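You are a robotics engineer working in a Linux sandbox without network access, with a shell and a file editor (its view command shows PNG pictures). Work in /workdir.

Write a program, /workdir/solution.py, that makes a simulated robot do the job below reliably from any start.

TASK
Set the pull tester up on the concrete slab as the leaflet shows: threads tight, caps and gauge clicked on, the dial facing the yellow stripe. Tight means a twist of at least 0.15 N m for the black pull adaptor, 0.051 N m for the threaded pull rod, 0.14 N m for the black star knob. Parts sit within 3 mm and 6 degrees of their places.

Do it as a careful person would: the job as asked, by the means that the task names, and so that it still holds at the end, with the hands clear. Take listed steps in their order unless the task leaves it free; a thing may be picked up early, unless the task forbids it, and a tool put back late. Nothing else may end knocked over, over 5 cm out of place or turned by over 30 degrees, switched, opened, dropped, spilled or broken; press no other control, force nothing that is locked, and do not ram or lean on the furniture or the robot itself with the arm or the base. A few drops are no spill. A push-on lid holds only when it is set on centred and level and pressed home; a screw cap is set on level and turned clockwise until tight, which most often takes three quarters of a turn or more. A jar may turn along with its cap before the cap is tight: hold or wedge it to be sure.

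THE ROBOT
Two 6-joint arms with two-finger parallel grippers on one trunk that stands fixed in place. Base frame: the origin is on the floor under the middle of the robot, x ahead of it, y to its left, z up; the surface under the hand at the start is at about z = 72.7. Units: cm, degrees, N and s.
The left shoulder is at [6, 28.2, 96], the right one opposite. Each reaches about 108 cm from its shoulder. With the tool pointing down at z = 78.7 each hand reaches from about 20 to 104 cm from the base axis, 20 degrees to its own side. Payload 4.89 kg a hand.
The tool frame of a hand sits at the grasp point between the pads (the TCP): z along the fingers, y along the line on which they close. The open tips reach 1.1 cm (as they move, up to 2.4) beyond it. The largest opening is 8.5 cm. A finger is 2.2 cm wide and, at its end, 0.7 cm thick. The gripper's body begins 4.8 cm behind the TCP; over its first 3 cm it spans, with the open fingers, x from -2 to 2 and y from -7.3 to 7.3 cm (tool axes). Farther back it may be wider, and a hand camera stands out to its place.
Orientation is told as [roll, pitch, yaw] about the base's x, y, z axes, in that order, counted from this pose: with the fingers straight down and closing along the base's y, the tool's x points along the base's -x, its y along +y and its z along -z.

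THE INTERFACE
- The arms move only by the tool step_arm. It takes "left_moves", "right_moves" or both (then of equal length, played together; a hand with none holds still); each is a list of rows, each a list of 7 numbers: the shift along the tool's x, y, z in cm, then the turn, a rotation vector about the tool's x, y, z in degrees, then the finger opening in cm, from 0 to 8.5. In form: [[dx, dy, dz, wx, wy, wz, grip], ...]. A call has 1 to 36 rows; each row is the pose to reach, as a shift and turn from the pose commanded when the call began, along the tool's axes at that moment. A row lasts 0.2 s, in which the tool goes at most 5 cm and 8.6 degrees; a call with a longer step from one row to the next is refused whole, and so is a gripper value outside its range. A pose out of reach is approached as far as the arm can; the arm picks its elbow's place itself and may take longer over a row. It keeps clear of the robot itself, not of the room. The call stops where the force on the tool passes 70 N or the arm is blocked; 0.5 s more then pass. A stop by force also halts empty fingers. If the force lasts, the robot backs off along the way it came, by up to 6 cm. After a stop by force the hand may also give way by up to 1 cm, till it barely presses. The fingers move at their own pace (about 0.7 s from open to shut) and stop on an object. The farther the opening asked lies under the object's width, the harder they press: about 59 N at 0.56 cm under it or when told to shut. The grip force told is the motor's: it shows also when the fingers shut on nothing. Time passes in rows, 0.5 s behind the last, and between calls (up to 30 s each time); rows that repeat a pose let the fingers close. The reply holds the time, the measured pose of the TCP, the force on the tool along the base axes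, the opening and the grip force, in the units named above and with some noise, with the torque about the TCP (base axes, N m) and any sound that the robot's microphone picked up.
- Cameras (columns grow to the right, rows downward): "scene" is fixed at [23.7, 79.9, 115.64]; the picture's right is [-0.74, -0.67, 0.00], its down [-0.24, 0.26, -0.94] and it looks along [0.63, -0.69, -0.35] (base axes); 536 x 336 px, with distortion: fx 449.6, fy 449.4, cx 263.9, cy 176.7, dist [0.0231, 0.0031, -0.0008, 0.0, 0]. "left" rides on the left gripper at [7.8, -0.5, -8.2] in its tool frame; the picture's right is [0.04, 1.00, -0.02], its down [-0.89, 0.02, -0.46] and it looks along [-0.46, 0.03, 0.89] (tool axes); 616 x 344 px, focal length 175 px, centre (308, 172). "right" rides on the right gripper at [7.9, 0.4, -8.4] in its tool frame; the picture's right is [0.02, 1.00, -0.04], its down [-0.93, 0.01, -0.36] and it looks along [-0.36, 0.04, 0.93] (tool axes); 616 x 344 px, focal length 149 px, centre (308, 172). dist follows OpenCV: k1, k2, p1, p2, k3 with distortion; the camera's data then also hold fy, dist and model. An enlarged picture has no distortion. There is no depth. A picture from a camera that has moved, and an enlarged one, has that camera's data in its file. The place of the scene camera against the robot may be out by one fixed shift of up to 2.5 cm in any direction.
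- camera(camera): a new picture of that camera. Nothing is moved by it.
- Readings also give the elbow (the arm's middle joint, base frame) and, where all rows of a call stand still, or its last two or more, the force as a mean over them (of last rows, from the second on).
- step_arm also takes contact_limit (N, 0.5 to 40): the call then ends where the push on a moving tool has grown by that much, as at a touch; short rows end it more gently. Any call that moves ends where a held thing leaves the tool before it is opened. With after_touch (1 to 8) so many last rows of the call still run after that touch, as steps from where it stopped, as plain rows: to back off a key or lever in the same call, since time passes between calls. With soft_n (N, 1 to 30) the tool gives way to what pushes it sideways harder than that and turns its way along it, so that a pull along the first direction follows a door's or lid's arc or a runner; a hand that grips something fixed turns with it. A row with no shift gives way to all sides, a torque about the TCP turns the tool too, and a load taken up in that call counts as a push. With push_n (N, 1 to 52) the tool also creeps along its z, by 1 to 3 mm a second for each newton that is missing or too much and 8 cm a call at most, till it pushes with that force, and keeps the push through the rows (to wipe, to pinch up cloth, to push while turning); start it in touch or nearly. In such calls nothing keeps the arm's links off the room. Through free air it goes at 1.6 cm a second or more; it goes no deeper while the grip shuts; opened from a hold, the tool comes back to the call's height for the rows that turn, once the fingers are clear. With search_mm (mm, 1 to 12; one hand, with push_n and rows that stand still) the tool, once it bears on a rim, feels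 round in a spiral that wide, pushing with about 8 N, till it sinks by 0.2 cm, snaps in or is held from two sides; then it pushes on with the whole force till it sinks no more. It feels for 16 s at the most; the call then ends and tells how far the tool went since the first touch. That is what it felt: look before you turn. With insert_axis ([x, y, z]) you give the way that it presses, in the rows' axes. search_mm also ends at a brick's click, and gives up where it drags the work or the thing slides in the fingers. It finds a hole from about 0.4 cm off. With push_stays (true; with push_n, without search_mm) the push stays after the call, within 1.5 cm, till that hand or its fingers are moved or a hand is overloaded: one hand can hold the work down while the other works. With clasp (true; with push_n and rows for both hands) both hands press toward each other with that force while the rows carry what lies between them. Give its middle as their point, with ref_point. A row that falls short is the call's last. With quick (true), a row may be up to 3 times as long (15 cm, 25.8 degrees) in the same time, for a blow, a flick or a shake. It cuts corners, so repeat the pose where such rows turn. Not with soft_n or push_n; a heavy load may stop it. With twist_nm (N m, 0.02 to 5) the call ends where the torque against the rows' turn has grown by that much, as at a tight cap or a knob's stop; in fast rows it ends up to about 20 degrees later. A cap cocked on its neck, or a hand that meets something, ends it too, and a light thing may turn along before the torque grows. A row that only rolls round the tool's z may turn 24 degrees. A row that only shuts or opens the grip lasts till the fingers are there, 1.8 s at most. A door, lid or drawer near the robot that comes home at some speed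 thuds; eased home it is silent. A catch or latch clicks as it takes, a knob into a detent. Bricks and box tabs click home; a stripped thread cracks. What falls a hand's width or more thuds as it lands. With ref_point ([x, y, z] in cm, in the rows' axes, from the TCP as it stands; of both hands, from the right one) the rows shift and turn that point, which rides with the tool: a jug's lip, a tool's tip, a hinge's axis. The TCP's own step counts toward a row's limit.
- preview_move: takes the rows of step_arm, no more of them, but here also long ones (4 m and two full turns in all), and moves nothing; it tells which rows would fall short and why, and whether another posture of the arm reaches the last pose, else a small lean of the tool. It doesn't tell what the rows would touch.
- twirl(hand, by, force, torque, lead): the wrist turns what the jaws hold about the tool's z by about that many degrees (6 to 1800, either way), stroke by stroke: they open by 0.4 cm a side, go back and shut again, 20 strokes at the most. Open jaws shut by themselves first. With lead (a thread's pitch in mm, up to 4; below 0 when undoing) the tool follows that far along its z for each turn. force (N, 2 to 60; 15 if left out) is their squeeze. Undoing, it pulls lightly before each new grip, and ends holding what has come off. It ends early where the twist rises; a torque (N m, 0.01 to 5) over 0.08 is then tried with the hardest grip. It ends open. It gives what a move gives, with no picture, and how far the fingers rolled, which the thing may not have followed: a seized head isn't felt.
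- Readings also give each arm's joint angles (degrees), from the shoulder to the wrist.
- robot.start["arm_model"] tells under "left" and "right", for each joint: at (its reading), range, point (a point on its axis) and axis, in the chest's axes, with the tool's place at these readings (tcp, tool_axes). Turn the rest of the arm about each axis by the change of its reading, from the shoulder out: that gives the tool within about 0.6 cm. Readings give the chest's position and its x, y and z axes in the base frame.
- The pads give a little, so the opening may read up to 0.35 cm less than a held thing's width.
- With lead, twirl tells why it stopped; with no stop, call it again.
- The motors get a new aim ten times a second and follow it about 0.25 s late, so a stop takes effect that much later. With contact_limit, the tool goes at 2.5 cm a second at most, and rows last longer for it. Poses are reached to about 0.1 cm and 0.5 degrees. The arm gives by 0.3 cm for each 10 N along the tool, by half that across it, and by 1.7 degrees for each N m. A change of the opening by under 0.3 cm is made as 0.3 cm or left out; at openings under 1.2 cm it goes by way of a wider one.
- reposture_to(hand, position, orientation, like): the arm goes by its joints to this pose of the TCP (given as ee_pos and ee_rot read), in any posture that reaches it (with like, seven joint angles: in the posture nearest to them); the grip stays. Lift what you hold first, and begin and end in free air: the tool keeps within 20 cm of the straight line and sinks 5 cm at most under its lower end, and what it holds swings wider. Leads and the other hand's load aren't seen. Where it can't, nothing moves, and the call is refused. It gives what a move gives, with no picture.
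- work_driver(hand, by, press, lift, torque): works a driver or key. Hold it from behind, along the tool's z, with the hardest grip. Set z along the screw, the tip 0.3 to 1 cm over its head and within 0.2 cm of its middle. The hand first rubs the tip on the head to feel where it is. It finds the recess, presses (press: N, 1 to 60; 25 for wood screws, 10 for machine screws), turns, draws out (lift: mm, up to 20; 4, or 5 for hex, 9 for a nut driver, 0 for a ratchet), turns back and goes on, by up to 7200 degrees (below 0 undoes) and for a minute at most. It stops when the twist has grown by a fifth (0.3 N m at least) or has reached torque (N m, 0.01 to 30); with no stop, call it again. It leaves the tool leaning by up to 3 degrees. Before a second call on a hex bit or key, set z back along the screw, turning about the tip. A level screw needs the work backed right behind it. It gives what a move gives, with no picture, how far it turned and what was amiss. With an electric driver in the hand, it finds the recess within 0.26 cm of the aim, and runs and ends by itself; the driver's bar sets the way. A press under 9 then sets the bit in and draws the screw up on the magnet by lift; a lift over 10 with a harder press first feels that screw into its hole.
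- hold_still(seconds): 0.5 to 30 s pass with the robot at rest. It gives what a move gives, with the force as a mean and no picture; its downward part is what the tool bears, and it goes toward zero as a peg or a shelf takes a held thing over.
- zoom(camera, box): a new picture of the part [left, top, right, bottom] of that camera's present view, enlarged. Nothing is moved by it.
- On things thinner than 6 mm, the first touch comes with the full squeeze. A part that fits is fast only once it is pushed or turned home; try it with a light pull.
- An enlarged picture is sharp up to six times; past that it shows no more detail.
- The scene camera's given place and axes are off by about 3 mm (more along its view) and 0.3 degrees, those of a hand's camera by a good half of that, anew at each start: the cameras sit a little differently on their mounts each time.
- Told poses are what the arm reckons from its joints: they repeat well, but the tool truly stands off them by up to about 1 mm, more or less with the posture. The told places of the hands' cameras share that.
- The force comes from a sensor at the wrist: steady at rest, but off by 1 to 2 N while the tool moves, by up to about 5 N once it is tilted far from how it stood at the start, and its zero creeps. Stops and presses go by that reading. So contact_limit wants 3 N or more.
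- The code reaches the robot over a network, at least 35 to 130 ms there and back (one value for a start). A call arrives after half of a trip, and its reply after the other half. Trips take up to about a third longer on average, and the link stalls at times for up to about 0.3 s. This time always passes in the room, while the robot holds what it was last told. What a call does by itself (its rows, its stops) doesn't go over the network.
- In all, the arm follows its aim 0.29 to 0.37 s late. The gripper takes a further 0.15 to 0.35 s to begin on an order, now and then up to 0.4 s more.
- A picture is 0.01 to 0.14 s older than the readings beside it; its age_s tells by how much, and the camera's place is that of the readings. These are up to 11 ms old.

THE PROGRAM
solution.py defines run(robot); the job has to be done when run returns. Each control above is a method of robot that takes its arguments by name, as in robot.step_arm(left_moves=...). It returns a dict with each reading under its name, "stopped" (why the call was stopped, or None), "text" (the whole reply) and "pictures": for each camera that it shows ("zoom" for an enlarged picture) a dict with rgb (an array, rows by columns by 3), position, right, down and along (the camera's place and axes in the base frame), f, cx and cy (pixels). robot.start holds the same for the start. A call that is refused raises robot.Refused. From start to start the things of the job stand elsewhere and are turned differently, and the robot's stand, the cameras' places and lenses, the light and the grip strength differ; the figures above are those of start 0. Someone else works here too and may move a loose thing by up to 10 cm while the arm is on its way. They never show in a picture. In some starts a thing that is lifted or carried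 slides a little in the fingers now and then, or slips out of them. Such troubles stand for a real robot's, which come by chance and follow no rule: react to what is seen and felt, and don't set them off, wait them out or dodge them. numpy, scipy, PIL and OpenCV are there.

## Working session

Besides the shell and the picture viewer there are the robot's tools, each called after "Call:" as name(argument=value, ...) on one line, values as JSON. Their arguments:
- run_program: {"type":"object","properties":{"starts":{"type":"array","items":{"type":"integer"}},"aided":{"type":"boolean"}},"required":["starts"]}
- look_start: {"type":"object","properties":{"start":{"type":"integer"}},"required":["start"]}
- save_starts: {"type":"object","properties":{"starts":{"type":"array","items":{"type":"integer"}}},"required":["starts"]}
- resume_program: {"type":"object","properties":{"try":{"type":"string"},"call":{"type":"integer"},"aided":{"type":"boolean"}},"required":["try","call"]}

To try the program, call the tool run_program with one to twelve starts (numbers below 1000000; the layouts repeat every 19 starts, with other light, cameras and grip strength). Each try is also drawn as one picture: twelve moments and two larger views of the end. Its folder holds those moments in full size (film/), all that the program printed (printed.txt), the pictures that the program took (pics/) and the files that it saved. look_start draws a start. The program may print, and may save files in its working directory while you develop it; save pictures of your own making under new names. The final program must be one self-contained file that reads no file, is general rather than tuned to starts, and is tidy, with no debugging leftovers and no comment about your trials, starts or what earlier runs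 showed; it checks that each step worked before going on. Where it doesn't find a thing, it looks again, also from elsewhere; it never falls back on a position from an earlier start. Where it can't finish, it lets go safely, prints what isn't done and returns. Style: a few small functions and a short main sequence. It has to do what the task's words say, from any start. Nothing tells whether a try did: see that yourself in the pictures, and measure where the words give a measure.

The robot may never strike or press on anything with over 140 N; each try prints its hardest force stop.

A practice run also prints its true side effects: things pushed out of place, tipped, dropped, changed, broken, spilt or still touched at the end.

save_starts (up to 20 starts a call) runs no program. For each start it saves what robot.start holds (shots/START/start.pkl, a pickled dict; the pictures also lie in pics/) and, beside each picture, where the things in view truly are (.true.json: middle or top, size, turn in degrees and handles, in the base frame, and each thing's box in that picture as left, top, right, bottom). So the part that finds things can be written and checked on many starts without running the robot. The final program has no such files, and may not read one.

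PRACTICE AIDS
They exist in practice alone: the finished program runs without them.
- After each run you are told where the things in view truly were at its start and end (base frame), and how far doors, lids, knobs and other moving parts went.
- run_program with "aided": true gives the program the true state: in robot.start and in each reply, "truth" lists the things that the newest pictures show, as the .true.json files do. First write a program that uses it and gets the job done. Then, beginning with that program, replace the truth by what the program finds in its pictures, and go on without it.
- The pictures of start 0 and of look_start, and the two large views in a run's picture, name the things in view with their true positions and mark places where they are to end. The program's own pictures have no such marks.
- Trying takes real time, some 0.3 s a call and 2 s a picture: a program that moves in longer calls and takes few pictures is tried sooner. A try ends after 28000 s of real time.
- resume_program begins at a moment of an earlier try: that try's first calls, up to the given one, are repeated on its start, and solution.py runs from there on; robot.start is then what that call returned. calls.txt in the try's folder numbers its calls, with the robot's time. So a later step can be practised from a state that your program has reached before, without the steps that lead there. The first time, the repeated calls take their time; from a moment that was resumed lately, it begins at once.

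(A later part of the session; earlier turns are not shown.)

```bash
cd /workdir && cat src/h_handle.py src/i_job.py
```

```text
# ---------------------------------------------------------------- choosing a grip

@dataclass
class Plan:
    hand: Hand
    grasp: np.ndarray  # the tool's pose in the part's axes
    width: float
    goal: np.ndarray   # the part's pose at the end


def ajar(width):
    """The opening with which the fingers pass a part of this width."""
    return min(WIDE, width + 1.6)


def rise_over(part, pose, tool):
    """How far the tool has to rise for the fingertips to be clear above the part."""
    return max(2.5, carry(pose, part.shape.points)[:, 2].max() + 3.5 - tool[2, 3])


def strain(hand, tool, width, room, rise):
    """How awkward a pose of the tool is: infinite where the arm can't take it or would touch something."""
    lean, opening = np.degrees(np.arccos(np.clip(-tool[2, 2], -1, 1))), width and ajar(width)
    if lean > 68 or not (hand.reaches(tool) and hand.reaches(shift(z=rise) @ tool)):
        return np.inf
    gaps = room.gaps(*hand.spheres(tool @ shift(z=tip(width) - tip(opening)), opening))
    corners, roll = hand.posture(tool)
    cramped = np.maximum([8 * (0.45 - gaps[4:].min()), 4 * (2 - gaps[16:].min()), abs(roll) - 160, lean - 55], 0).sum()
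    return np.inf if gaps.min() < 0 else lean + abs(roll) / 20 + norm(corners[2] - hand.base) / 8 + cramped


def grasps(part, size):
    """Ways to hold a part, each with a cost for a poor or shallow grip, and with its width."""
    for (rank, (place, width)), flip, tilt, depth in product(
            enumerate(part.kind.grips), (0, 180), range(-180, 180, 5), (1.4, .88, .65, .45, .25, .08)):
        if flip == 0 or place[0, 3] or part.kind.period == 360:
            grasp = turn(z=flip) @ turn(y=tilt) @ shift(z=tip(width * size) - depth * size) @ DOWNWARD
            cost = 6 * rank - 12 * np.log(depth / 1.4)
            yield cost, shift(*place[:3, 3] * (size - 1)) @ place @ grasp, width * size


def choose(bench, part, goals, things, play=0.0, mouth=1.0):
    """The easiest plan to take a part to one of the goals, among these things, or None."""
    def easiest(hand, poses, space, lift, least_rise):
        tools = [shift(z=lift) @ pose @ grasp for pose in poses]
        costs = [strain(hand, tool, width, space, max(least_rise, rise_over(part, pose, tool)))
                 if tool[2, 2] < -0.37 else np.inf for pose, tool in zip(poses, tools)]
        return min(costs), poses[np.argmin(costs)]

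    def lean(poses, grasp):
        return np.degrees(np.arccos(np.clip(-(poses @ grasp)[:, 2, 2].min(), -1, 1)))

    starts = np.array([part.pose @ turn(z=spin) for spin in range(0, 360, part.kind.period)])
    goals, with_part, without = np.array(goals), Room(things + [part]), Room(things)
    options = [(cost + lean(starts, grasp) + lean(goals, grasp), cost, grasp, width)
               for cost, grasp, width in grasps(part, bench.size)
               if max(lean(starts, grasp), lean(goals, grasp)) < 68 and abs(goals[0, 2] @ grasp[:, 1]) < 0.55]
    best, plan = np.inf, None
    for (least, cost, grasp, width), hand in product(sorted(options, key=lambda option: option[0]), bench.hands):
        if least + 10 > best:
            break
        taking, start = easiest(hand, starts, with_part, 0, 0)
        taking += 25 * max(0, -(start @ grasp)[2, 0])
        if cost + taking < best:
            setting, goal = easiest(hand, goals, without, play, mouth + 1 - play)
            if cost + taking + setting < best:
                spin = inv(part.pose) @ start
                best, plan = cost + taking + setting, Plan(hand, spin @ grasp, width, goal @ inv(spin))
    return plan


def plan_seating(bench, part, things):
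    kind = part.kind
    goals = [bench.slab.pose @ part.seat @ turn(z=spin) for spin in range(0, 360, kind.spin)]
    return choose(bench, part, goals, things, 0.8 * bench.size * (kind.holders is PEGS), kind.mouth * bench.size)


def free_spots(bench, part):
    """Roomy places on the table among the parts, first those that both hands reach."""
    spots = level_grid([65, 0, bench.table], (45, 60), 0.5).reshape(-1, 3)
    border = ConvexHull(bench.ground).equations
    spots = spots[(spots[:, :2] @ border[:, :2].T + border[:, 2]).max(1) < 0]
    things = [thing for thing in [bench.slab, *bench.fixtures[2:], *bench.parts] if thing is not part]
    gaps = Room(things).gaps(spots + 0.5 * UP)
    reach = [sum(hand.reaches(shift(*spot + 9 * UP) @ DOWNWARD) for hand in bench.hands) for spot in spots]
    worth = np.minimum(gaps, 11) + 4 * np.array(reach) - norm(spots - part.middle, axis=1) / 15
    worth[gaps < part.shape.radius + 1.5] = -np.inf
    for _ in range(3):
        if worth.max() > -np.inf:
            spot = spots[np.argmax(worth)]
            worth[norm(spots - spot, axis=1) < 15] = -np.inf
            yield spot


def things_at_turn(bench, part):
    """The other things, as they will stand when it is a part's turn."""
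    index = bench.parts.index(part)
    built = [replace(other, pose=bench.slab.pose @ other.seat) for other in bench.parts[:index]]
    return bench.fixtures + built + bench.parts[index + 1:]


def plan_relay(bench, part, things):
    """A plan that sets a part down so that it can be taken to its seat, or at least in the open and more upright."""
    makeshift = None
    for spot, tilt in product(list(free_spots(bench, part)), part.kind.rests):
        goals = [shift(*spot) @ turn(z=yaw) @ resting(part.shape, tilt, 0) for yaw in range(0, 360, 30)]
        plan = choose(bench, part, goals, things)
        if plan:
            makeshift = makeshift or plan
            goals = [goal for goal in goals if plan_seating(bench, replace(part, pose=goal), things_at_turn(bench, part))]
            plan = goals and choose(bench, part, goals, things)
            if plan:
                return plan
    return makeshift


# ---------------------------------------------------------------- taking a part and setting it down

def inspect(hand, part):
    """Measures a part's pose from close by."""
    shape = part.shape
    views = [hand.look(part.pose[:3, 3] if part.kind.brass else part.middle, 1.3 * shape.radius + 0.6)]
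    pose, quality = refine(views, part, part.pose)
    tilted, score = fit(views, shape, pose, ANYHOW * (1, 1, .02, 1, 1, 1, 0))
    if score > quality + 0.04:
        pose, quality = tilted, score
    if quality < max(0.33, fit(views, shape, pose @ about(shape.middle, turn(x=180)), ON_LEVEL)[1] - 0.08):
        raise Trouble("it doesn't lie as it did")
    alike = [pose @ turn(z=spin) for spin in range(0, 360, 1 if part.kind.period == ROUND else part.kind.period)]
    part.pose = min(alike, key=lambda other: norm(other - part.pose))


def view_in_hand(hand, shape, held):
    view = hand.look(carry(hand.pose @ held, shape.middle), shape.radius + 1.2)
    view.pose = inv(hand.pose) @ view.pose
    return view


def take(bench, part, plan):
    """Grips a part and lifts it clear, unless a close look shows that the plan no longer suits it."""
    hand, expected = plan.hand, part.pose
    hover = shift(z=rise_over(part, part.pose, part.pose @ plan.grasp))
    travel(bench, hand, hover @ part.pose @ plan.grasp, ajar(plan.width))
    inspect(hand, part)
    if norm(part.pose - expected) > 0.6:
        return False
    tool = part.pose @ plan.grasp
    hand.move(hover @ tool)
    if hand.move(tool, pace=0.4, contact_limit=6) and hand.pose[2, 3] - tool[2, 3] > 0.2:
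        raise Trouble("something is in the fingers' way")
    gap = hand.grip(0)
    if not -0.4 < gap - plan.width < 0.16 * plan.width + 0.1:
        raise Trouble("the fingers didn't close on it")
    off = inv(hand.pose) @ tool
    held = shift(off[0, 3], 0, off[2, 3]) @ turn(y=turn_of(off)[1]) @ inv(plan.grasp)
    seen = fit([view_in_hand(hand, part.shape, held)], part.shape, held, ANYHOW / 5, reach=0.12)[0]
    hand.load, part.pose = Load(part.shape, held, seen, hand.pose, gap), None
    hand.move(hover @ tool, pace=0.7)
    return True


def sight_load(hand):
    """A held part's pose in the tool's axes, after whatever it has slid and tipped between the pads."""
    load = hand.load
    view, shape, seen = view_in_hand(hand, load.shape, load.seen), load.shape, load.seen
    then, now = (unit(-pose[2, :3] * (1, 0, 1)) for pose in (load.taken, hand.pose))
    stayed, found = fit([view], shape, seen, ANYHOW / 300, reach=0.05)[1], []
    for down in unit(np.linspace(now, then, 1 + int(8 * norm(now - then)))):
        slides = [shift(*down * far) @ about(UP, turn(y=tipped)) @ seen
                  for far in np.arange(-0.3, 3.2, 0.08) for tipped in np.arange(-36, 37, 1.5)]
        pose = best_pose([view], shape.outline(seen, view.eye), slides)
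        freedom = np.array([.01 + .06 * norm(now - then), .01, .1, .1, 1, .1, 0])
        found.append(fit([view], shape, pose, freedom, reach=0.12))
    pose, quality = max(found, key=lambda result: result[1])
    if max(quality, stayed) < 0.3:
        raise Trouble("it isn't in the fingers as it was")
    return pose @ inv(seen) @ load.held if quality > stayed + 0.1 else load.held


def lower(hand, goal, play):
    """Lowers a held part, feeling for the opening wherever it meets a rim. Tells if it came to bear near the goal."""
    for _ in range(4):
        touched = hand.move(shift(z=-0.6) @ goal, pace=0.2, contact_limit=3.5)
        touch = hand.pose
        if touch[2, 3] - goal[2, 3] < play:
            return touched
        hand.push(8, 3, search_mm=4)
        went = (hand.pose - touch)[:3, 3]
        if went[2] > -0.1:
            break
        goal = shift(*went[:2]) @ goal
        hand.move(shift(z=0.1) @ hand.pose)
    return False


def release(hand, rise):
    """Opens the fingers a little and draws them up."""
    hand.load = None
    hand.grip(ajar(hand.read("finger_gap")))
    hand.move(hand.within_reach(shift(z=rise) @ hand.pose), pace=1.5)


def let_go(hand, part):
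    release(hand, rise_over(part, part.pose, hand.pose))


def put_back(bench, hand):
    """Sets what a hand holds down where it was taken."""
    taken, rise = hand.load.taken, 2 + hand.load.shape.radius
    travel(bench, hand, hand.within_reach(shift(z=rise) @ taken), 0)
    hand.move(shift(z=-0.5) @ taken, pace=0.2, contact_limit=3.5)
    release(hand, rise)


def set_down(bench, part, goal, mouth, play):
    """Brings the held part down on its goal. The hand still holds it at the end."""
    hand = bench.busy
    travel(bench, hand, hand.within_reach(shift(z=mouth + 2.2) @ goal @ inv(hand.load.held)), 0)
    for _ in range(3):
        held = sight_load(hand)
        tool = goal @ inv(held)
        if norm(held - hand.load.held) > 0.3 and bench.room().gaps(*hand.spheres(shift(z=play) @ tool, hand.load.gap)).min() < 0:
            raise Trouble("it has slid too far in the fingers")
        hand.move(shift(z=mouth + 0.5) @ tool, pace=1)
        if lower(hand, tool, play):
            part.pose = hand.pose @ held
            return
        hand.move(hand.within_reach(at_height(hand.pose, tool[2, 3] + mouth + 1.5)), pace=0.7)
    raise Trouble("it doesn't go down onto its place")


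def relay(bench, part):
    """Moves a part to where it is easier to take."""
    plan = plan_relay(bench, part, bench.things(part))
    if not plan:
        raise Trouble("neither hand has a way to take it")
    if take(bench, part, plan):
        set_down(bench, part, plan.goal, 0.5, 1.5)
        let_go(plan.hand, part)


def seat(bench, part):
    """Takes a part to its seat, if need be by way of other places on the table."""
    for _ in range(7):
        if bench.seated(part) or bench.busy.load:
            break
        plan = plan_seating(bench, part, bench.things(part))
        if not plan:
            relay(bench, part)
            continue
        moved = SAME if bench.sighted_by is plan.hand else look_over_slab(bench, plan.hand)
        if take(bench, part, plan):
            set_down(bench, part, moved @ plan.goal, part.kind.mouth * bench.size, part.kind.play * bench.size)
    if not bench.seated(part):
        raise Trouble("it didn't get onto its seat")


# ---------------------------------------------------------------- making parts fast

def come_over(bench, part, tools, width):
    """Brings the hand that can best take one of these upright poses to just above the part. Gives both."""
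    room = bench.room(part)
    options = [(strain(hand, tool, width, room, rise_over(part, part.pose, tool) - .5) + 8 * (hand is not bench.busy),
                hand, tool) for hand in bench.hands for tool in tools]
    cost, hand, tool = min(options, key=lambda option: option[0])
    if cost == np.inf:
        raise Trouble("neither hand reaches it from above")
    hover = shift(z=rise_over(part, part.pose, tool) - 0.5)
    travel(bench, hand, hover @ tool, width and ajar(width))
    tool = sight_slab(bench, hand) @ tool
    hand.move(hover @ tool)
    return hand, tool


def on_axis(bench, part):
    """A seated part's pose, trued up to its seat's axis."""
    seat = bench.slab.pose @ part.seat
    return shift(*seat[:2, 3], part.pose[2, 3]) @ turn(z=bearing(part.pose[:3, 0]))


def tighten(hand, twist):
    """Creeps on clockwise with the hardest grip. Tells if the wrist came to feel this twist."""
    hand.grip(hand.read("finger_gap") + 0.6)
    zero = hand.read("wrist_torque")[2]
    hand.grip(0)
    while hand.roll > -125:
        if hand.spin(10, 0.3, twist_nm=max(0.08, twist + zero - hand.read("wrist_torque")[2])):
            return True
    return False


def screw_down(bench, part):
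    """Turns a part clockwise, stroke by stroke and so gently that the slab stays, until it is tight."""
    hand, kind, pitch = bench.busy, part.kind, 0.18 * bench.size
    grip, width = kind.grips[0][0], kind.grips[0][1] * bench.size
    if hand.load and (hand.pose[2, 2] > -0.9997 or norm((hand.pose - part.pose)[:2, 3]) > 0.2):
        let_go(hand, part)
    if not hand.load:
        grasp = at_height(grip, (grip[2, 3] - 0.65) * bench.size + tip(width)) @ DOWNWARD
        tools = [on_axis(bench, part) @ turn(z=spin) @ grasp for spin in range(0, 360, kind.period)]
        hand, tool = come_over(bench, part, tools, width)
        hand.move(tool, pace=0.4, contact_limit=6)
    hand.load, place, tight = None, hand.pose[:3, 3], False
    for _ in range(24):
        place[2] = hand.pose[2, 3]
        hand.grip(1.16 * width + 0.7)
        hand.spin(-60 * ((105 - hand.roll) // 60), 20)
        hand.move(shift(*place) @ turn(z=hand.read("ee_rot")[2]) @ DOWNWARD)
        hand.grip(width - 0.15)
        tight = hand.spin(178, 5, pitch, twist_nm=0.45 * kind.twist) and tighten(hand, kind.twist)
        if tight:
            break
    part.pose = bench.slab.pose @ part.seat
    let_go(hand, part)
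    if not tight:
        raise Trouble("its thread didn't come tight")


def face_stripe(bench, gauge):
    """Takes the gauge by its faces and turns it in its socket until the dial faces the stripe."""
    width = 2.2 * bench.size
    grasp = shift(z=tip(width)) @ DOWNWARD
    for _ in range(3):
        wanted = wrap(bearing((bench.slab.pose @ gauge.seat)[:3, 0]) - bearing(gauge.pose[:3, 0]))
        if abs(wanted) < 1.5:
            return
        tools = [on_axis(bench, gauge) @ turn(z=side) @ grasp for side in (90, -90)]
        hand, tool = come_over(bench, gauge, tools, width)
        hand.move(tool, pace=0.4, contact_limit=6)
        hand.grip(width - 0.3)
        roll = hand.posture(tool)[1]
        swivel = about(tool[:3, 3], turn(z=np.clip(roll + wanted, -160, 160) - roll))
        hand.move(swivel @ tool)
        gauge.pose = swivel @ gauge.pose
        let_go(hand, gauge)


def press_home(bench, part):
    """Presses on a part with the shut fingertips, harder and harder, until it is heard to click."""
    top = carry(bench.slab.pose @ part.seat, part.shape.points[:, 2].max() * UP)
    tools = [shift(*top + tip(0) * UP) @ turn(z=bearing(bench.slab.pose[:3, 0]) + yaw) @ DOWNWARD for yaw in (0, 180)]
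    hand, tool = come_over(bench, part, tools, 0)
    hand.grip(0)
    hand.move(shift(z=-0.3) @ tool, pace=0.2, contact_limit=4)
    depth = 0
    while depth < 3 and hand.read("ft_force")[2] < 56 and not clicked(bench):
        hand.step([[0, 0, 0.2, 0, 0, 0]])
        depth += 0.2
    hand.step([[0, 0, -depth - 1, 0, 0, 0]] * 2)
    hand.opening = 7
    hand.move(hand.within_reach(shift(z=2.5) @ tool))
    if not clicked(bench):
        raise Trouble("it didn't click")


def clicked(bench):
    return any(sound in hand.sounds for hand in bench.hands for sound in ("snap", "click"))


# ---------------------------------------------------------------- the job

def confirm(bench, part):
    """Looks whether a part sits in its place."""
    hand, shape = bench.busy, part.shape
    sight_slab(bench, hand)
    seat = bench.slab.pose @ part.seat
    view = hand.look(carry(seat, shape.middle), shape.radius + 1)
    spins = range(0, 60, 10) if part.kind.period in (36, 60) else [0]
    pose, quality = max((fit([view], shape, seat @ turn(z=spin), np.array([.01, .01, .1, 0, 0, 3, 0]))
                         for spin in spins), key=lambda result: result[1])
    askew = part.kind.period >= 180 and abs(turn_of(inv(seat) @ pose)[2]) > 5
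    part.pose = None if quality < 0.25 or askew or norm((pose - seat)[:3, 3]) > 0.3 else pose
    if part.pose is None:
        raise Trouble("it doesn't sit in its place")


def fetch_early(bench, part):
    """Brings a part nearer if it will be out of reach once the tester stands in the way."""
    later = things_at_turn(bench, part)
    for _ in range(4):
        if plan_seating(bench, part, later) or plan_relay(bench, part, later):
            break
        relay(bench, part)


def install(bench, part):
    for hand in bench.hands:
        hand.sounds = ""
    seat(bench, part)
    if part.kind.twist:
        screw_down(bench, part)
    elif bench.busy.load:
        let_go(bench.busy, part)
    else:
        look_over_slab(bench, bench.busy)
    if part.name == "gauge":
        face_stripe(bench, part)
    if part.kind.clicks:
        press_home(bench, part)
    confirm(bench, part)


def free_hand(bench):
    if bench.busy.load:
        put_back(bench, bench.busy)
    else:
        release(bench.busy, 4)


def recover(bench, part):
    """After a mishap: frees the hand, and sees where the slab and the part are now."""
    if bench.busy.load:
        part.pose = None
    free_hand(bench)
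    point, centre = bench.busy.pose[:3, 3] if part.pose is None else part.middle, bench.slab.pose[:3, 3]
    if not bench.seated(part):
        part.pose = None
    views, bench.sighted_by = circle(bench, centre, 20), None
    follow_slab(bench, views, Area(views, centre, 26, per_cm=3))
    if part.pose is None:
        seek(bench, part, point)


def persist(bench, part, action):
    """Tries an action on a part until it has worked."""
    for attempt in range(8):
        try:
            if attempt or part.pose is None:
                recover(bench, part)
            if part.pose is None:
                break
            return action(bench, part)
        except Trouble as trouble:
            print(f"The {part.name}: {trouble}.")
    raise Trouble(f"the {part.name} " + ("can't be found" if part.pose is None else "can't be put in place"))


def prepare(bench):
    for attempt in range(3):
        try:
            if attempt:
                free_hand(bench)
            return take_stock(bench)
        except Trouble as trouble:
            print(f"Looking about: {trouble}.")
    raise Trouble("the things of the job weren't found")


def run(robot):
    bench, done = Bench(robot), 0
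    try:
        prepare(bench)
        for part in bench.parts:
            persist(bench, part, fetch_early)
        for part in bench.parts:
            persist(bench, part, install)
            done += 1
        print("The pull tester is set up.")
    except Trouble as trouble:
        print(f"Giving up, since {trouble}. Not in place: {', '.join(name for name, *_ in SEATS[done:])}.")
        with suppress(Trouble):
            free_hand(bench)
    with suppress(Trouble):
        travel(bench, bench.busy, bench.busy.home, WIDE)
```

```bash
cd /workdir && cat build.py dev/trace.py ed.py lg.sh sm.sh devlib.py t6.py
```

```text
"""build.py [final] [stop=N] [resume=TRY:STEP] [extra=file]"""
import sys,glob,pickle,base64,zlib
A=dict(a.split('=') if '=' in a else (a,1) for a in sys.argv[1:])
s=''.join(open(f).read() for f in sorted(glob.glob('/workdir/src/*.py')))
if 'final' not in A:
    R=None; n=0
    if 'resume' in A:
        t,i=A['resume'].split(':'); n,S=pickle.load(open(f'/workdir/runs/{t}/state{i}.pkl','rb')); R=base64.b64encode(zlib.compress(pickle.dumps((-1 if i=='S' else int(i),S)))); print('resume',t,'call',n)
    s+=f"\nSTOP_AT={A.get('stop',99)}\nRESUME={R!r}\nCALL0={n}\n"+open('/workdir/dev/trace.py').read()
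    if 'extra' in A: s+=open(A['extra']).read()
compile(s,'solution.py','exec'); open('/workdir/solution.py','w').write(s)


# ================= dev only
import sys,pickle,time,base64,zlib,traceback
np.set_printoptions(suppress=True,linewidth=200,precision=2)
DEV={'n':0,'t':0,'truth':{},'bench':None}
class Proxy:
    def __init__(s,r): s.r=r; s.start=r.start; s.Refused=r.Refused; note(r.start)
    def __getattr__(s,k):
        def f(**a):
            fell=k=='step_arm' and len(a)==1 and inject(a)
            r=getattr(s.r,k)(**a); DEV['n']+=1; note(r)
            if fell: r=dict(r,stopped='the held thing left the tool',text=r['text']+'\nINJECTED')
            if k not in('zoom','camera','preview_move'):
                h=a.get('hand') or ('left' if 'left_moves' in a else 'right')
                ex=[l[:100] for l in r['text'].split('\n') if not l.startswith(('left_','right_','chest','time'))]
                o={x:(np.round(v,2).tolist() if x!='hand' else '') for x,v in a.items() if 'moves' not in x and x not in('hand','insert_axis')}
                print(f"      . {DEV['n']} {r['time']} {h[0]} {o or ''}",r[h+'_ee_pos'],r[h+'_ee_rot'],'F',r[h+'_ft_force'],'T',r[h+'_wrist_torque'][2],'g',r[h+'_finger_gap'],r[h+'_grip_force'],*ex)
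            return r
        return f
def inject(a):
    (key,rows),=a.items(); b=DEV['bench']
    if not(b and b.busy and b.busy.load and key[0]==b.busy.name[0] and DEV.get('drop') and rows[0][6]==0): return False
    way=np.cumsum(norm(np.diff(np.vstack([np.zeros(3),np.array(rows)[:,:3]]),axis=0),axis=1)); i=np.searchsorted(way,DEV['drop'])
    if i==len(rows): DEV['drop']-=way[-1]; return False
    w=float(b.busy.read('finger_gap')+.7); DEV['drop']=None
    a[key]=rows[:i]+[r[:6]+[w] for r in (rows[i:i+2]+[rows[min(i+1,len(rows)-1)]]*2)]; return True
_bi=Bench.__init__
def _bench(s,r): _bi(s,r); DEV['bench']=s; DEV['rng']=np.random.default_rng(int(abs(r.start['left_ee_pos'][0]*100+r.start['right_ee_pos'][1]*1e4)))
Bench.__init__=_bench
def note(r):
    DEV['last']=r.get('truth') or DEV.get('last')
    DEV['t']=r.get('time',DEV['t'])
    fresh={}
    for t in r.get('truth') or []: fresh.setdefault(t['name'].split()[-1],[]).append(t)
    for k,v in fresh.items(): DEV['truth'][k]=v+[dict(t,old=1) for t in DEV['truth'].get(k,[]) if all(norm(np.subtract(t['centre'],u['centre']))>1 for u in v)][:1]
def ps(P): return 'None' if P is None else f"{P[:3,3]} yaw {bearing(P[:3,0]):.1f} tilt {np.degrees(np.arccos(np.clip(P[2,2],-1,1))):.1f}"
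def versus(part,pose=None):
    pose=part.pose if pose is None else pose; ts=DEV['truth'].get(part.name.split()[-1])
    if not ts: return ''
    if pose is None: return 'TRUE '+str([(t['centre'],t['tilt']) for t in ts])
    m=carry(pose,part.shape.middle); t=min(ts,key=lambda t:norm(m-t['centre'])); return f"err {m-t['centre']} true tilt {t['tilt']}"+(' (old)' if t.get('old') else '')
def state(b):
    return dict(size=b.size,busy=b.busy and b.busy.name,ground=b.ground,hands=[(h.mount,h.aim,h.opening) for h in b.hands],
                fixtures=[(t.shape.made,t.pose) for t in b.fixtures],board=b.fixtures.index(b.board),parts=[p.pose for p in b.parts])
_si=Shape.__init__
def _shape(s,bodies,size=1.0): _si(s,bodies,size); s.made=(bodies,size)
Shape.__init__=_shape
def trace(name,say,before=None):
    if name not in globals(): return
    f=globals()[name]
    def g(*a,**k):
        if before: before(*a,**k)
        t=time.process_time()
        try: r=f(*a,**k)
        except Trouble as e: print(f"  {name} !! {e} [{DEV['n']}] fits",np.array(DEV.get('q',[])[-3:])); raise
        x=say(r,*a,**k)
        if x is not None: print(f"  {name} [{DEV['n']} t={DEV['t']:.0f} cpu={time.process_time()-t:.1f}]",x)
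        return r
    globals()[name]=g
def _mark(bench,part,act):
    if act is not install: return
    i=bench.parts.index(part); print(f"== {i} {part.name} call {DEV['n']} t={DEV['t']}"); pickle.dump((DEV['n'],state(bench)),open(f'state{i}.pkl','wb')); sys.stdout.flush()
    if i>=STOP_AT: raise SystemExit
def _plan(r,bench,part,*a): return None if part not in bench.parts or sys._getframe(2).f_code.co_name=='fetch_early' else f"{part.name} "+('None' if r is None else f"{r.hand.name} grasp {r.grasp[:3,3]} pick {ps(part.pose@r.grasp@DOWNWARD)} put {ps(r.goal@r.grasp@DOWNWARD)}")
trace('fit',lambda r,*a,**k:DEV.setdefault('q',[]).append(r[1]))
trace('find_fixture',lambda r,*a:f"{ps(r[0])} size {r[1]:.3f} q {r[2]:.2f}")
trace('measure_slab',lambda r,b,h:f"{h.name} {ps(b.slab.pose)} size {r:.4f} mount {h.mount[:3,3]} {turn_of(h.mount)} true {[(t['centre'],t['yaw'],round(t['size'][0]/24,4),round(t['foot_top_z'][0]+t['size'][0]/4,2)) for t in DEV['truth'].get('slab',[])]}")
trace('matches',lambda r,b,a,p,*x,**k:f"{p.name} px{a.per_cm:.0f} "+(f"q {r[0][1]:.2f} {ps(r[0][0])} {versus(p,r[0][0])}" if r else 'none'))
trace('seek',lambda r,b,p,*a:f"{p.name} {ps(p.pose)} {versus(p)}")
trace('plan_seating',_plan); trace('plan_relay',_plan)
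trace('inspect',lambda r,h,p:f"{p.name} q {np.array(DEV['q'][-3:])} {ps(p.pose)} {versus(p)}")
def _held(h): return next(p for p in DEV['bench'].parts if p.shape is h.load.shape)
trace('sight_load',lambda r,h:f"{_held(h).name} q {np.array(DEV['q'][-3:])} {'SLID' if r is not h.load.held else ''} {carry(r,h.load.shape.middle)-carry(h.load.held,h.load.shape.middle)} {turn_of(r@inv(h.load.held))} {versus(_held(h),h.pose@r)}")
trace('lower',lambda r,h,g,*a,**k:f"{r} off {(h.pose-g)[:3,3]}")
trace('confirm',lambda r,b,p:f"{p.name} q {max(DEV['q'][-(6 if p.kind.period in(36,60) else 1):]):.2f} off {ps(inv(b.slab.pose@p.seat)@p.pose)} {versus(p)} {[h.sounds for h in b.hands]}")
trace('follow_slab',lambda r,b,*a:f"{b.busy.name} q {DEV['q'][-1]:.2f} moved {(b.slab.pose-inv(r)@b.slab.pose)[:2,3]} {turn_of(r)[2]:.2f} err {[(b.slab.pose[:2,3]-t['centre'][:2],round(bearing(b.slab.pose[:3,0])-t['yaw'],1)) for t in DEV['truth'].get('slab',[])[:1]]}".replace('array','').replace('np.float64',''))
trace('put_back',lambda *a:'')
trace('tighten',lambda r,h,t:f"{r} {h.read('wrist_torque')}")
def _stock(r,b): pickle.dump((DEV['n'],state(b)),open('stateS.pkl','wb')); pickle.dump(DEV['truth'],open('truth.pkl','wb')); return None if STOP_AT>=0 else sys.exit()
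trace('take_stock',_stock)
trace('persist',lambda *a,**k:None,_mark)
if RESUME:
    def take_stock(b):
        i,S=pickle.loads(zlib.decompress(base64.b64decode(RESUME)))
        b.size=S['size']; b.ground=S['ground']; b.fixtures=[Thing(Shape(*m),p) for m,p in S['fixtures']]; b.slab=b.fixtures[0]; b.board=b.fixtures[S['board']]
        for h,(m,sl,o) in zip(b.hands,S['hands']):
            h.mount,h.aim,h.opening=m,sl,o
            if h.name==S['busy']: b.busy=h
        b.parts=list_parts(b.size)
        for p,q in zip(b.parts,S['parts']): p.pose=q
        f=persist; globals()['persist']=lambda b,p,*a,**k: f(b,p,*a,**k) if b.parts.index(p)>=i and (i<0 or a[0] is install) else True
_run=run
def run(robot):
    so=sys.stdout; sys.stdout=open('log.txt','w'); msg='done'
    try:
        robot=Proxy(robot)
        if RESUME:
            pics={n:robot.r.camera(camera=n)['pictures'][n] for n in('left','right')}
            robot.start=dict(robot.r.hold_still(seconds=0.5),pictures=pics); DEV['n']=CALL0+3
        _run(robot)
    except SystemExit: msg='stop'
    except Exception as e: traceback.print_exc(file=sys.stdout); msg='EXC '+repr(e)[:100]
    finally: print('END',msg); sys.stdout.close(); sys.stdout=so
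import glob
def sub(a,b):
    hits=[f for f in glob.glob('/workdir/src/*.py')+['/workdir/dev/trace.py'] if a in open(f).read()]
    assert len(hits)==1 and open(hits[0]).read().count(a)==1,(a,hits)
    s=open(hits[0]).read(); open(hits[0],'w').write(s.replace(a,b))
def redef(name,text):
    """replace top-level def/class `name` by text"""
    import re
    for f in glob.glob('/workdir/src/*.py'):
        s=open(f).read(); m=re.search(rf'^(def|class) {name}\b.*?(?=^\n\n\S|\n\n\Z|\Z)',s,re.S|re.M)
        if m:
            rest=s[m.end():].lstrip('\n'); new=text.strip('\n')
            open(f,'w').write(s[:m.start()]+(new+'\n\n\n' if new else '')+rest); return
    raise KeyError(name)
#!/bin/bash
# lg.sh RUN FROM TO : log between two call numbers
awk -v a=$2 -v b=$3 '/^      \. /{n=$2} n>=a && n<=b' /workdir/runs/$1/log.txt | sed -E "s/(left|right) joints allow a turn[^]]*\]//; s/stopped in row ([0-9]+) \((left|right) hand\): the force on the tool changed.*/TOUCH/; s/; the commanded.*//; s/^      \. //; s/, /,/g" | cut -c1-${4:-190}
#!/bin/bash
# sm.sh RUN [FROMPART] [width]: log without the calls
awk -v p="== ${2:-0} " 'index($0,p)==1{f=1} f' /workdir/runs/$1/log.txt | grep -v '^      \. \|^    [ a-z~]\|^  File\|^Traceback' | sed -E 's/ t=[0-9]+ cpu=[0-9.]+//; s/ +/ /g; s/\[ /[/g; s/ \]/]/g; s/ true tilt/ tt/' | cut -c1-${3:-170}
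import json,pickle,time,glob,sys
import numpy as np
from PIL import Image
from sheet import sheet
np.set_printoptions(suppress=True,linewidth=170,precision=3)
def pic(path):
    d=json.load(open(path+'.json')); d={k:np.array(v) if isinstance(v,list) else v for k,v in d.items()}
    d['rgb']=np.array(Image.open(path+'.png').convert('RGB')); return d
import cv2
def overlay(v,P,crop=None,gain=1.0,size=300):
    uv=v.project(P); 
    if crop is None:
        im=np.uint8(np.clip(v.rgb*gain,0,255)); q=uv
    else:
        c=(uv.min(0)+uv.max(0))/2; h=np.ptp(uv,axis=0).max()*crop/2+4; k=size/2/h
        A=np.array([[k,0,size/2-k*c[0]],[0,k,size/2-k*c[1]]]); im=cv2.warpAffine(np.uint8(np.clip(v.rgb*gain,0,255)),A,(size,size),flags=cv2.INTER_CUBIC); q=uv*k+A[:,2]
    im=np.ascontiguousarray(im)
    for u in q:
        if abs(u).max()<5000: cv2.circle(im,(int(round(u[0]*8)),int(round(u[1]*8))),6,(0,255,0),-1,cv2.LINE_AA,3)
    return im
def source():
    g={}; exec(''.join(open(f).read() for f in sorted(glob.glob('/workdir/src/*.py'))),g); return g
def zooms(run):
    """call number -> picture path"""
    calls=[int(l.split()[0]) for l in open(f'/workdir/runs/{run}/calls.txt') if l.split()[-1]=='zoom']
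    files=sorted(glob.glob(f'/workdir/runs/{run}/pics/*_zoom.png'),key=lambda f:int(f.split('/')[-1].split('_')[0]))
    return dict(zip(calls[len(calls)-len(files):],[f[:-4] for f in files]))
def bench_of(g,run,i='S'):
    n,S=pickle.load(open(f'/workdir/runs/{run}/state{i}.pkl','rb')); st=int(run.split('start')[1])
    class R: start=pickle.load(open(f'/workdir/shots/{st%38}/start.pkl','rb'))
    b=g['Bench'](R); b.size=S['size']; b.ground=S['ground']; b.fixtures=[g['Thing'](g['Shape'](*m),p) for m,p in S['fixtures']]; b.slab=b.fixtures[0]; b.board=b.fixtures[S['board']]
    for h,(m,a,o) in zip(b.hands,S['hands']):
        h.mount,h.opening=m,o
        if h.name==S['busy']: b.busy=h
    b.parts=g['list_parts'](b.size)
    for p,q in zip(b.parts,S['parts']): p.pose=q
    b.call=n; return b
def view_of(g,b,run,call):
    side=[l.split()[3] for l in open(f'/workdir/runs/{run}/log.txt') if l.startswith('      . ') and int(l.split()[1])<call][-1]
    return g['View'](pic(zooms(run)[call]),b.hands[side=='r'].mount)
def show(run,calls,w=400,cols=4,out='v1.jpg'):
    z=zooms(run); ims=[cv2.resize(np.array(Image.open(z[c]+'.png').convert('RGB')),(w,w*344//616)) for c in calls]
    return ims
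def tile(ims,cols=4,out='v1.jpg'):
    ims=list(ims)+[0*ims[0]]*(-len(ims)%cols)
    Image.fromarray(np.vstack([np.hstack(ims[i:i+cols]) for i in range(0,len(ims),cols)])).save(out,quality=88)
RUNS={0:'020_start0',1:'019_start1',3:'020_start3',4:'020_start4',5:'020_start5',6:'019_start6',7:'017_start7',8:'020_start8',9:'020_start9',10:'016_start10',11:'016_start11',12:'020_start12',13:'020_start13',14:'020_start14',15:'020_start15',16:'019_start16',17:'017_start17',18:'020_start18'}
def survey_views(g,b,run):
    return [view_of(g,b,run,c) for c in sorted(zooms(run)) if c<=b.call][-16:]
def drops():
    out=[]
    for f in sorted(glob.glob('/workdir/runs/021_*/drops.pkl')):
        run=f.split('/')[-2]
        for r in pickle.load(open(f,'rb')):
            r['run']=run; r['s']=int(run.split('start')[1]); r['true']=r['end'][0]
            if r['true'] and r['true']['centre'][2]>60: out.append(r)
    return out
from devlib import *
g=source(); globals().update({k:v for k,v in g.items() if k[0]!='_'})
G=pickle.load(open('gauges.pkl','rb'))
def ps(P): return f"{P[:3,3].round(1)} yaw {bearing(P[:3,0]):.0f} tilt {np.degrees(np.arccos(np.clip(P[2,2],-1,1))):.0f}"
def pl(p,r): return f"{r.hand.name} w{r.width:.1f} pick {ps(p.pose@r.grasp@DOWNWARD)} put {ps(r.goal@r.grasp@DOWNWARD)} y.z {abs(r.grasp[2,1]):.1f}"
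def layout(s):
    b=bench_of(g,RUNS.get(s,'021_start2')); b.board.shape=Shape(BOARD,b.size)
    L=b.fixtures[3]; L.shape=Shape(L.shape.bodies,1.01/1.04)
    if s in G: b.parts[-1].pose=G[s]
    b.ground=np.array([p.middle[:2] for p in [b.slab]+b.parts if p.pose is not None]); return b
if __name__=='__main__':
  for s in map(int,sys.argv[1:]):
    b=layout(s); t=time.time(); print('--',s,ps(b.slab.pose))
    for p in b.parts:
        if p.pose is None: print('  missing',p.name); continue
        for k in range(3):
            r=plan_seating(b,p,things_at_turn(b,p))
            if r: break
            r=plan_relay(b,p,things_at_turn(b,p))
            if not r: r=plan_relay(b,p,b.things(p)); print('  EARLY')
            if not r: print('  FAIL',p.name,p.middle); break
            print('  relay',p.name,pl(p,r)); p.pose=r.goal
        if r and (k or p.name!='gauge' and (p.pose@r.grasp)[2,2]>-.9): print('  seat',p.name,pl(p,r))
    print('  cpu',round(time.time()-t))
```

```bash
cd /workdir && ./sm.sh 022_start5 13 190 | head -40; ./lg.sh 022_start5 650 690 220
```

```text
== 13 gauge call 638 t=1318.4
 plan_seating [638] gauge None
 plan_relay [638] gauge right grasp [-1.3 -0. -0.28] pick [72.22 -37.15 75.47] yaw -40.7 tilt 0.0 put [80.39 -2.68 75.46] yaw -60.0 tilt 0.0
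 inspect [641] gauge q [0.53 0.62 0.07] [72.51 -37.39 74.11] yaw 141.0 tilt 93.0 err [-0.09 -0. -0.04] tt 90
 sight_load [650] gauge q [0.74 0.67 0.76] [0. 0. 0.] [0. -0. -0.] err [-0.05 -0.05 0.01] tt 87
 lower [652] True off [-0.06 -0.02 0.02]
 plan_seating [654] gauge right grasp [-1.24 0. 0.59] pick [80.76 -3.46 75.42] yaw -60.3 tilt 35.1 put [62.73 11.02 93.27] yaw 22.2 tilt 55.0
 inspect [657] gauge q [0.62 0.62 0.11] [80.57 -3. 74.18] yaw 166.3 tilt 90.1 err [-0.06 -0.08 -0.02] tt 90
 sight_load [666] gauge q [0.68 0.67 0.65] [0. 0. 0.] [0. 0. -0.] err [-0.17 -0.1 -0.06] tt 0
 lower [671] True off [-0.14 -0.02 -0.09]
 follow_slab [677] right q 0.55 moved [-0.01 -0.01] -0.07 err [(([-0.04, -0.04]), (0.2))]
 follow_slab !! the slab isn't where it was [688] fits [0.65 0.55 0.08]
The gauge: the slab isn't where it was.
 follow_slab [701] left q 0.13 moved [-1.89 6.9] 76.01 err [(([-0.13, -0.04]), (0.2))]
 follow_slab [704] left q 0.51 moved [0.01 0.02] -0.06 err [(([-0.12, -0.02]), (0.1))]
 follow_slab [707] left q 0.53 moved [0.05 0.01] 0.07 err [(([-0.07, -0.01]), (0.2))]
The gauge: it slipped out of the fingers.
 follow_slab [723] left q 0.16 moved [0.03 -0.06] 0.21 err [(([-0.14, 0.03]), (0.4))]
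 follow_slab [726] left q 0.52 moved [0. 0.01] -0.02 err [(([-0.14, 0.04]), (0.4))]
 follow_slab [729] left q 0.53 moved [0.01 0.] 0.01 err [(([-0.13, 0.05]), (0.4))]
The gauge: it slipped out of the fingers.
 follow_slab [747] left q 0.17 moved [-0.01 -0.02] -0.01 err [(([-0.13, 0.03]), (0.4))]
 follow_slab [750] left q 0.53 moved [0.03 0.01] 0.04 err [(([-0.1 , 0.04]), (0.4))]
 follow_slab [753] left q 0.53 moved [-0.01 0.02] -0.02 err [(([-0.1 , 0.06]), (0.4))]
The gauge: it slipped out of the fingers.
 follow_slab [770] left q 0.16 moved [-0.01 -0.04] -0.04 err [(([-0.11, 0.03]), (0.4))]
 follow_slab [773] left q 0.51 moved [-0. 0.01] -0.01 err [(([-0.11, 0.04]), (0.3))]
 follow_slab [776] left q 0.53 moved [0.02 0.02] 0.04 err [(([-0.09, 0.06]), (0.4))]
The gauge: it slipped out of the fingers.
 follow_slab [792] left q 0.16 moved [0.03 -0.09] 0.22 err [(([-0.06, -0.03]), (0.6))]
 follow_slab [795] left q 0.52 moved [0.01 0.01] -0.03 err [(([-0.05, -0.02]), (0.6))]
 follow_slab [798] left q 0.53 moved [0.01 0.03] 0.04 err [(([-0.04, 0.02]), (0.6))]
 follow_slab [807] left q 0.53 moved [0.04 0.] 0.38 err [(([-0.1 , 0.02]), (-0.0))]
The gauge: it didn't click.
 follow_slab [837] left q 0.16 moved [0.04 -0.06] -0.05 err [(([-0.06, -0.04]), (-0.1))]
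 follow_slab [840] left q 0.52 moved [0.02 0.03] 0.09 err [(([-0.04, -0.01]), (0.0))]
 follow_slab [843] left q 0.53 moved [-0. 0.02] 0.15 err [(([-0.04, 0.01]), (0.2))]
The gauge: it didn't click.
 follow_slab [875] left q 0.15 moved [0.03 -0.06] -0.10 err [(([-0.11, -0.04]), (0.1))]
 follow_slab [878] left q 0.51 moved [0.03 0.04] 0.15 err [(([-0.08, -0.]), (0.2))]
651 1342.9 r  [80.33,-2.57,76.5] [-0.1,0.1,-60.2] F [-0.3,-0.5,-0.7] T -0.02 g 4.64 59.6 
652 1345.0 r {'contact_limit': 3.5} [80.3,-2.65,75.55] [-0.1,0.2,-60.2] F [-0.7,-0.9,0.7] T -0.02 g 4.64 59.3  TOUCH
  lower [652 t=1345 cpu=0.0] True off [-0.06 -0.02  0.02]
653 1346.7 r  [80.32,-2.64,75.56] [-0.1,0.2,-60.2] F [-0.6,-0.9,0.0] T 0.0 g 6.28 0.0 
654 1348.3 r  [80.33,-2.65,78.74] [-0.1,0.2,-60.2] F [-0.5,-0.3,0.2] T -0.03 g 6.28 0.1 
  plan_seating [654 t=1348 cpu=0.3] gauge right grasp [-1.24  0.    0.59] pick [80.76 -3.46 75.42] yaw -60.3 tilt 35.1 put [62.73 11.02 93.27] yaw 22.2 tilt 55.0
655 1350.5 r  [80.79,-3.42,78.78] [0.0,34.9,-60.1] F [-1.1,1.3,0.9] T -0.02 g 6.28 0.1 
656 1351.7 r  [80.77,-3.42,78.65] [0.0,34.9,-60.1] F [-0.7,0.8,1.1] T -0.02 g 6.28 0.2 
  inspect [657 t=1352 cpu=0.1] gauge q [0.62 0.62 0.11] [80.57 -3.   74.18] yaw 166.3 tilt 90.1 err [-0.06 -0.08 -0.02] true tilt 90
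658 1353.0 r  [80.83,-3.52,78.67] [0.0,34.9,-60.1] F [-1.0,0.5,1.0] T -0.04 g 6.28 0.0 
659 1355.7 r {'contact_limit': 6} [80.84,-3.48,75.41] [-0.1,34.9,-60.1] F [-0.9,1.0,1.3] T -0.02 g 6.28 0.1 
660 1357.6 r  [80.93,-3.51,75.47] [0.0,35.0,-59.9] F [-1.1,0.8,5.1] T -0.01 g 4.64 59.3 
662 1359.6 r  [80.87,-3.52,78.63] [-0.5,35.2,-60.2] F [-0.8,0.9,0.5] T -0.02 g 4.64 58.9 
663 1361.8 r  [80.4,-3.78,102.55] [-0.5,35.2,-60.2] F [-1.0,1.0,0.0] T -0.02 g 4.64 59.4 
664 1366.5 r  [62.63,10.95,102.56] [-0.3,-55.0,22.7] F [-0.3,0.4,-0.1] T -0.07 g 4.64 59.3 
665 1367.8 r  [62.74,11.01,96.53] [-0.2,-54.9,22.6] F [-0.5,0.4,0.1] T -0.08 g 4.64 59.3 
  sight_load [666 t=1368 cpu=2.5] gauge q [0.68 0.67 0.65]  [0. 0. 0.] [ 0.  0. -0.] err [-0.17 -0.1  -0.06] true tilt 0
667 1371.8 r  [62.65,11.05,94.82] [-0.2,-54.9,22.6] F [0.0,0.3,0.5] T -0.04 g 4.64 58.4 
668 1373.5 r {'contact_limit': 3.5} [62.6,11.01,94.08] [-0.3,-54.7,22.7] F [-2.5,-1.0,0.0] T -0.06 g 4.64 58.9  TOUCH
669 1375.7 r {'push_n': 8,'search_mm': 4} [62.55,10.98,93.21] [-0.1,-55.3,22.0] F [-0.2,0.5,1.3] T -0.1 g 4.64 59.2  the right tool went since the first touch: [-0.02,-0.03,-0.07] heard: snap stopped in row 3 (right hand
670 1376.8 r  [62.57,10.98,93.23] [-0.1,-55.2,22.0] F [0.1,0.3,-1.4] T -0.08 g 4.64 59.3 
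671 1378.2 r {'contact_limit': 3.5} [62.55,10.98,93.21] [-0.1,-55.3,22.0] F [-0.1,0.8,0.8] T -0.13 g 4.64 58.9  TOUCH
  lower [671 t=1378 cpu=0.0] True off [-0.14 -0.02 -0.09]
672 1379.9 r  [62.55,10.98,93.21] [-0.1,-55.3,22.0] F [-0.4,0.6,1.1] T -0.1 g 6.28 0.1 
673 1381.6 r  [62.56,10.97,98.44] [-0.1,-55.3,22.0] F [-0.1,0.1,1.2] T -0.06 g 6.28 0.1 
674 1382.7 r  [62.58,11.01,100.44] [-0.1,-55.3,22.0] F [0.0,0.3,0.8] T -0.07 g 6.28 0.0 
675 1387.5 r  [63.84,11.47,100.45] [-0.1,0.0,112.0] F [-0.6,0.1,-0.4] T 0.0 g 3.59 0.0 
676 1388.6 r  [63.88,11.5,97.89] [-0.1,0.0,112.0] F [-0.6,0.2,0.3] T -0.01 g 3.59 0.0 
  follow_slab [677 t=1389 cpu=0.3] right q 0.55 moved [-0.01 -0.01] -0.07 err [(([-0.04,-0.04]),(0.2))]
678 1390.0 r  [63.89,11.5,97.91] [-0.1,0.0,112.0] F [-0.5,0.2,0.5] T -0.01 g 3.59 0.1 
679 1392.6 r {'contact_limit': 6} [63.84,11.49,94.97] [-0.2,0.0,112.0] F [0.0,-0.2,0.4] T 0.0 g 3.59 0.0 
680 1394.5 r  [63.85,11.49,94.97] [-0.1,0.0,112.0] F [0.2,-0.2,0.5] T -0.01 g 2.03 17.5 
681 1397.6 r  [63.85,11.5,94.96] [0.0,-0.1,-168.2] F [-0.8,0.7,-0.3] T -0.6 g 2.18 27.7 
682 1399.3 r  [63.85,11.51,94.96] [0.0,-0.1,-167.2] F [-0.5,-0.1,-0.4] T -0.01 g 3.78 0.1 
683 1400.8 r  [63.86,11.5,98.44] [0.0,0.0,-167.2] F [-0.2,-0.2,0.1] T -0.03 g 3.78 0.0 
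684 1402.0 r  [63.84,11.49,100.39] [0.0,-0.1,-167.2] F [-0.3,-0.2,0.1] T -0.02 g 3.78 0.0 
685 1406.7 r  [63.86,11.49,100.46] [-0.3,-0.1,36.2] F [-0.4,0.3,-0.2] T -0.02 g 3.78 0.0 
686 1408.2 r  [63.87,11.49,100.44] [0.2,0.1,12.9] F [-0.4,-0.5,0.1] T -0.01 g 3.78 0.1 
687 1409.3 r  [63.84,11.5,97.92] [0.2,0.1,13.0] F [-0.1,-0.1,0.2] T -0.01 g 3.78 0.0 
  follow_slab !! the slab isn't where it was [688] fits [0.65 0.55 0.08]
The gauge: the slab isn't where it was.
689 1411.4 r  [63.84,11.5,97.93] [-0.3,-0.1,13.0] F [-0.1,-0.4,0.5] T -0.01 g 5.38 0.1 
690 1413.0 r  [63.93,11.46,101.92] [-0.3,-0.1,13.0] F [-0.5,0.4,-0.1] T -0.01 g 5.38 0.0 
```

```bash
cd /workdir && ./sm.sh 022_start2 13 190 | head -16; ./lg.sh 022_start2 968 995 220
```

```text
== 13 gauge call 941 t=1707.0
 plan_seating [941] gauge None
 plan_relay [941] gauge right grasp [-1.04 0. -0.32] pick [69.09 -40.52 75.12] yaw 25.7 tilt 0.0 put [49.21 3.55 75.13] yaw 30.0 tilt 0.0
 inspect [945] gauge q [0.69 0.72 0.07] [68.77 -40.7 74.08] yaw -150.9 tilt 90.0 err [-0.06 -0. -0.12] tt 90
 sight_load [954] gauge q [0.7 0.66 0.68] [0. 0. 0.] [0. 0. -0.] err [-0.11 0.02 -0.12] tt 90
 lower [956] True off [0.01 0.03 0.02]
 plan_seating [958] gauge left grasp [-1.06 0. 0.42] pick [48.59 3.21 75.17] yaw -149.8 tilt 34.9 put [60.48 7.97 96.] yaw -19.1 tilt 55.0
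 follow_slab [963] left q 0.56 moved [-0.02 -0.02] -0.12 err [(([-0.15, -0.19]), (0.8))]
 inspect [967] gauge q [0.61 0.62 0.16] [48.93 3.43 74.11] yaw -105.1 tilt 89.9 err [-0.1 -0.05 -0.09] tt 90
 sight_load [976] gauge q [0.66 0.65 0.65] [0. 0. 0.] [0. 0. 0.] err [-0.04 -0.05 -0.06] tt 1
 lower [978] True off [-0.01 -0.02 -0.07]
 follow_slab [984] left q 0.48 moved [0.01 0.03] -0.08 err [(([-0.14, -0.16]), (0.7))]
 follow_slab !! the slab isn't where it was [995] fits [0.65 0.48 0.08]
The gauge: the slab isn't where it was.
 follow_slab [1008] left q 0.20 moved [-0.37 -6.46] -59.99 err [(([-0.21, -0.03]), (-0.3))]
 follow_slab [1011] left q 0.54 moved [-0. -0.02] 0.26 err [(([-0.21, -0.05]), (-0.1))]
968 1760.3 l  [48.58,3.26,78.74] [0.1,35.0,-150.2] F [1.9,1.6,1.6] T -0.01 g 7.0 0.1  stops so far: 1,the hardest at 127 N
969 1763.2 l {'contact_limit': 6} [48.6,3.23,75.22] [0.2,35.0,-150.2] F [1.9,1.3,1.3] T 0.01 g 7.0 0.0  stops so far: 1,the hardest at 127 N
970 1765.1 l  [48.58,3.21,75.26] [0.1,35.1,-150.2] F [2.5,1.5,4.3] T 0.0 g 5.36 52.0  stops so far: 1,the hardest at 127 N
972 1767.3 l  [48.55,3.21,78.75] [0.1,34.7,-149.9] F [1.7,1.1,0.3] T -0.01 g 5.36 52.0  stops so far: 1,the hardest at 127 N
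973 1769.2 l  [48.66,3.26,99.34] [0.0,34.7,-149.9] F [1.9,1.2,0.0] T 0.01 g 5.36 52.4  stops so far: 1,the hardest at 127 N
974 1774.0 l  [59.41,7.63,99.31] [17.4,-49.7,-39.1] F [2.0,3.7,0.2] T -0.47 g 5.36 52.0  stops so far: 1,the hardest at 127 N
975 1775.3 l  [60.48,8.03,99.29] [-0.3,-54.8,-19.1] F [2.1,3.3,0.0] T -0.45 g 5.36 51.8  stops so far: 1,the hardest at 127 N
  sight_load [976 t=1775 cpu=2.5] gauge q [0.66 0.65 0.65]  [0. 0. 0.] [0. 0. 0.] err [-0.04 -0.05 -0.06] true tilt 1
977 1779.2 l  [60.36,8.0,97.64] [-0.2,-54.8,-19.2] F [2.7,3.7,0.5] T -0.5 g 5.36 51.9  stops so far: 1,the hardest at 127 N
978 1782.0 l {'contact_limit': 3.5} [60.36,7.97,95.93] [0.3,-54.8,-19.6] F [2.2,2.4,-1.5] T -0.47 g 5.36 52.4  heard: snap stops so far: 1,the hardest at 127 N TOUCH
  lower [978 t=1782 cpu=0.0] True off [-0.01 -0.02 -0.07]
979 1783.7 l  [60.45,8.0,96.02] [0.3,-54.8,-19.6] F [2.4,3.7,1.0] T -0.49 g 6.97 0.1  stops so far: 1,the hardest at 127 N
980 1785.4 l  [60.46,8.03,101.78] [0.3,-54.8,-19.6] F [2.2,3.5,0.6] T -0.49 g 6.97 0.0  stops so far: 1,the hardest at 127 N
981 1786.6 l  [60.47,8.13,103.75] [0.3,-54.8,-19.6] F [2.3,3.3,0.8] T -0.46 g 6.97 0.1  stops so far: 1,the hardest at 127 N
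982 1791.3 l  [61.43,7.66,103.79] [-0.2,-0.1,-109.1] F [0.9,-1.2,0.2] T -0.01 g 3.96 0.0  stops so far: 1,the hardest at 127 N
983 1792.4 l  [61.42,7.63,101.21] [-0.2,-0.1,-109.0] F [0.8,-1.5,0.2] T 0.01 g 3.96 0.0  stops so far: 1,the hardest at 127 N
  follow_slab [984 t=1792 cpu=0.3] left q 0.48 moved [0.01 0.03] -0.08 err [(([-0.14,-0.16]),(0.7))]
985 1793.9 l  [61.43,7.63,101.22] [-0.1,-0.1,-109.5] F [0.8,-1.6,0.6] T 0.0 g 3.96 0.1  stops so far: 1,the hardest at 127 N
986 1796.6 l {'contact_limit': 6} [61.45,7.62,97.88] [-0.1,-0.1,-109.5] F [0.8,-1.2,0.5] T 0.0 g 3.96 0.1  stops so far: 1,the hardest at 127 N
987 1798.3 l  [61.43,7.62,97.89] [-0.1,-0.1,-109.5] F [0.6,-1.2,0.3] T 0.0 g 2.36 20.0  stops so far: 1,the hardest at 127 N
988 1801.0 l  [61.49,7.78,97.88] [-0.1,-0.1,-178.0] F [-0.5,2.0,0.9] T 1.14 g 2.72 39.6  stops so far: 1,the hardest at 127 N
989 1802.8 l  [61.51,7.66,97.78] [0.1,0.0,-179.9] F [0.6,-0.8,0.0] T 0.0 g 4.28 0.0  stops so far: 1,the hardest at 127 N
990 1804.3 l  [61.49,7.68,101.62] [0.1,0.0,-179.9] F [1.0,-1.0,-0.2] T -0.02 g 4.28 0.2  stops so far: 1,the hardest at 127 N
991 1805.4 l  [61.49,7.66,103.65] [0.1,0.0,-179.9] F [0.4,-1.1,-0.2] T -0.02 g 4.28 0.1  stops so far: 1,the hardest at 127 N
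992 1810.2 l  [61.47,7.66,103.66] [0.2,-0.2,-23.7] F [0.7,-0.9,0.5] T 0.0 g 4.0 0.0  stops so far: 1,the hardest at 127 N
993 1811.7 l  [61.47,7.66,103.66] [-0.2,-0.4,0.0] F [0.9,-1.3,0.2] T -0.01 g 4.0 0.0  stops so far: 1,the hardest at 127 N
994 1812.8 l  [61.43,7.66,101.22] [0.1,0.2,0.0] F [0.6,-0.6,0.6] T 0.0 g 4.0 0.0  stops so far: 1,the hardest at 127 N
  follow_slab !! the slab isn't where it was [995] fits [0.65 0.48 0.08]
The gauge: the slab isn't where it was.
```

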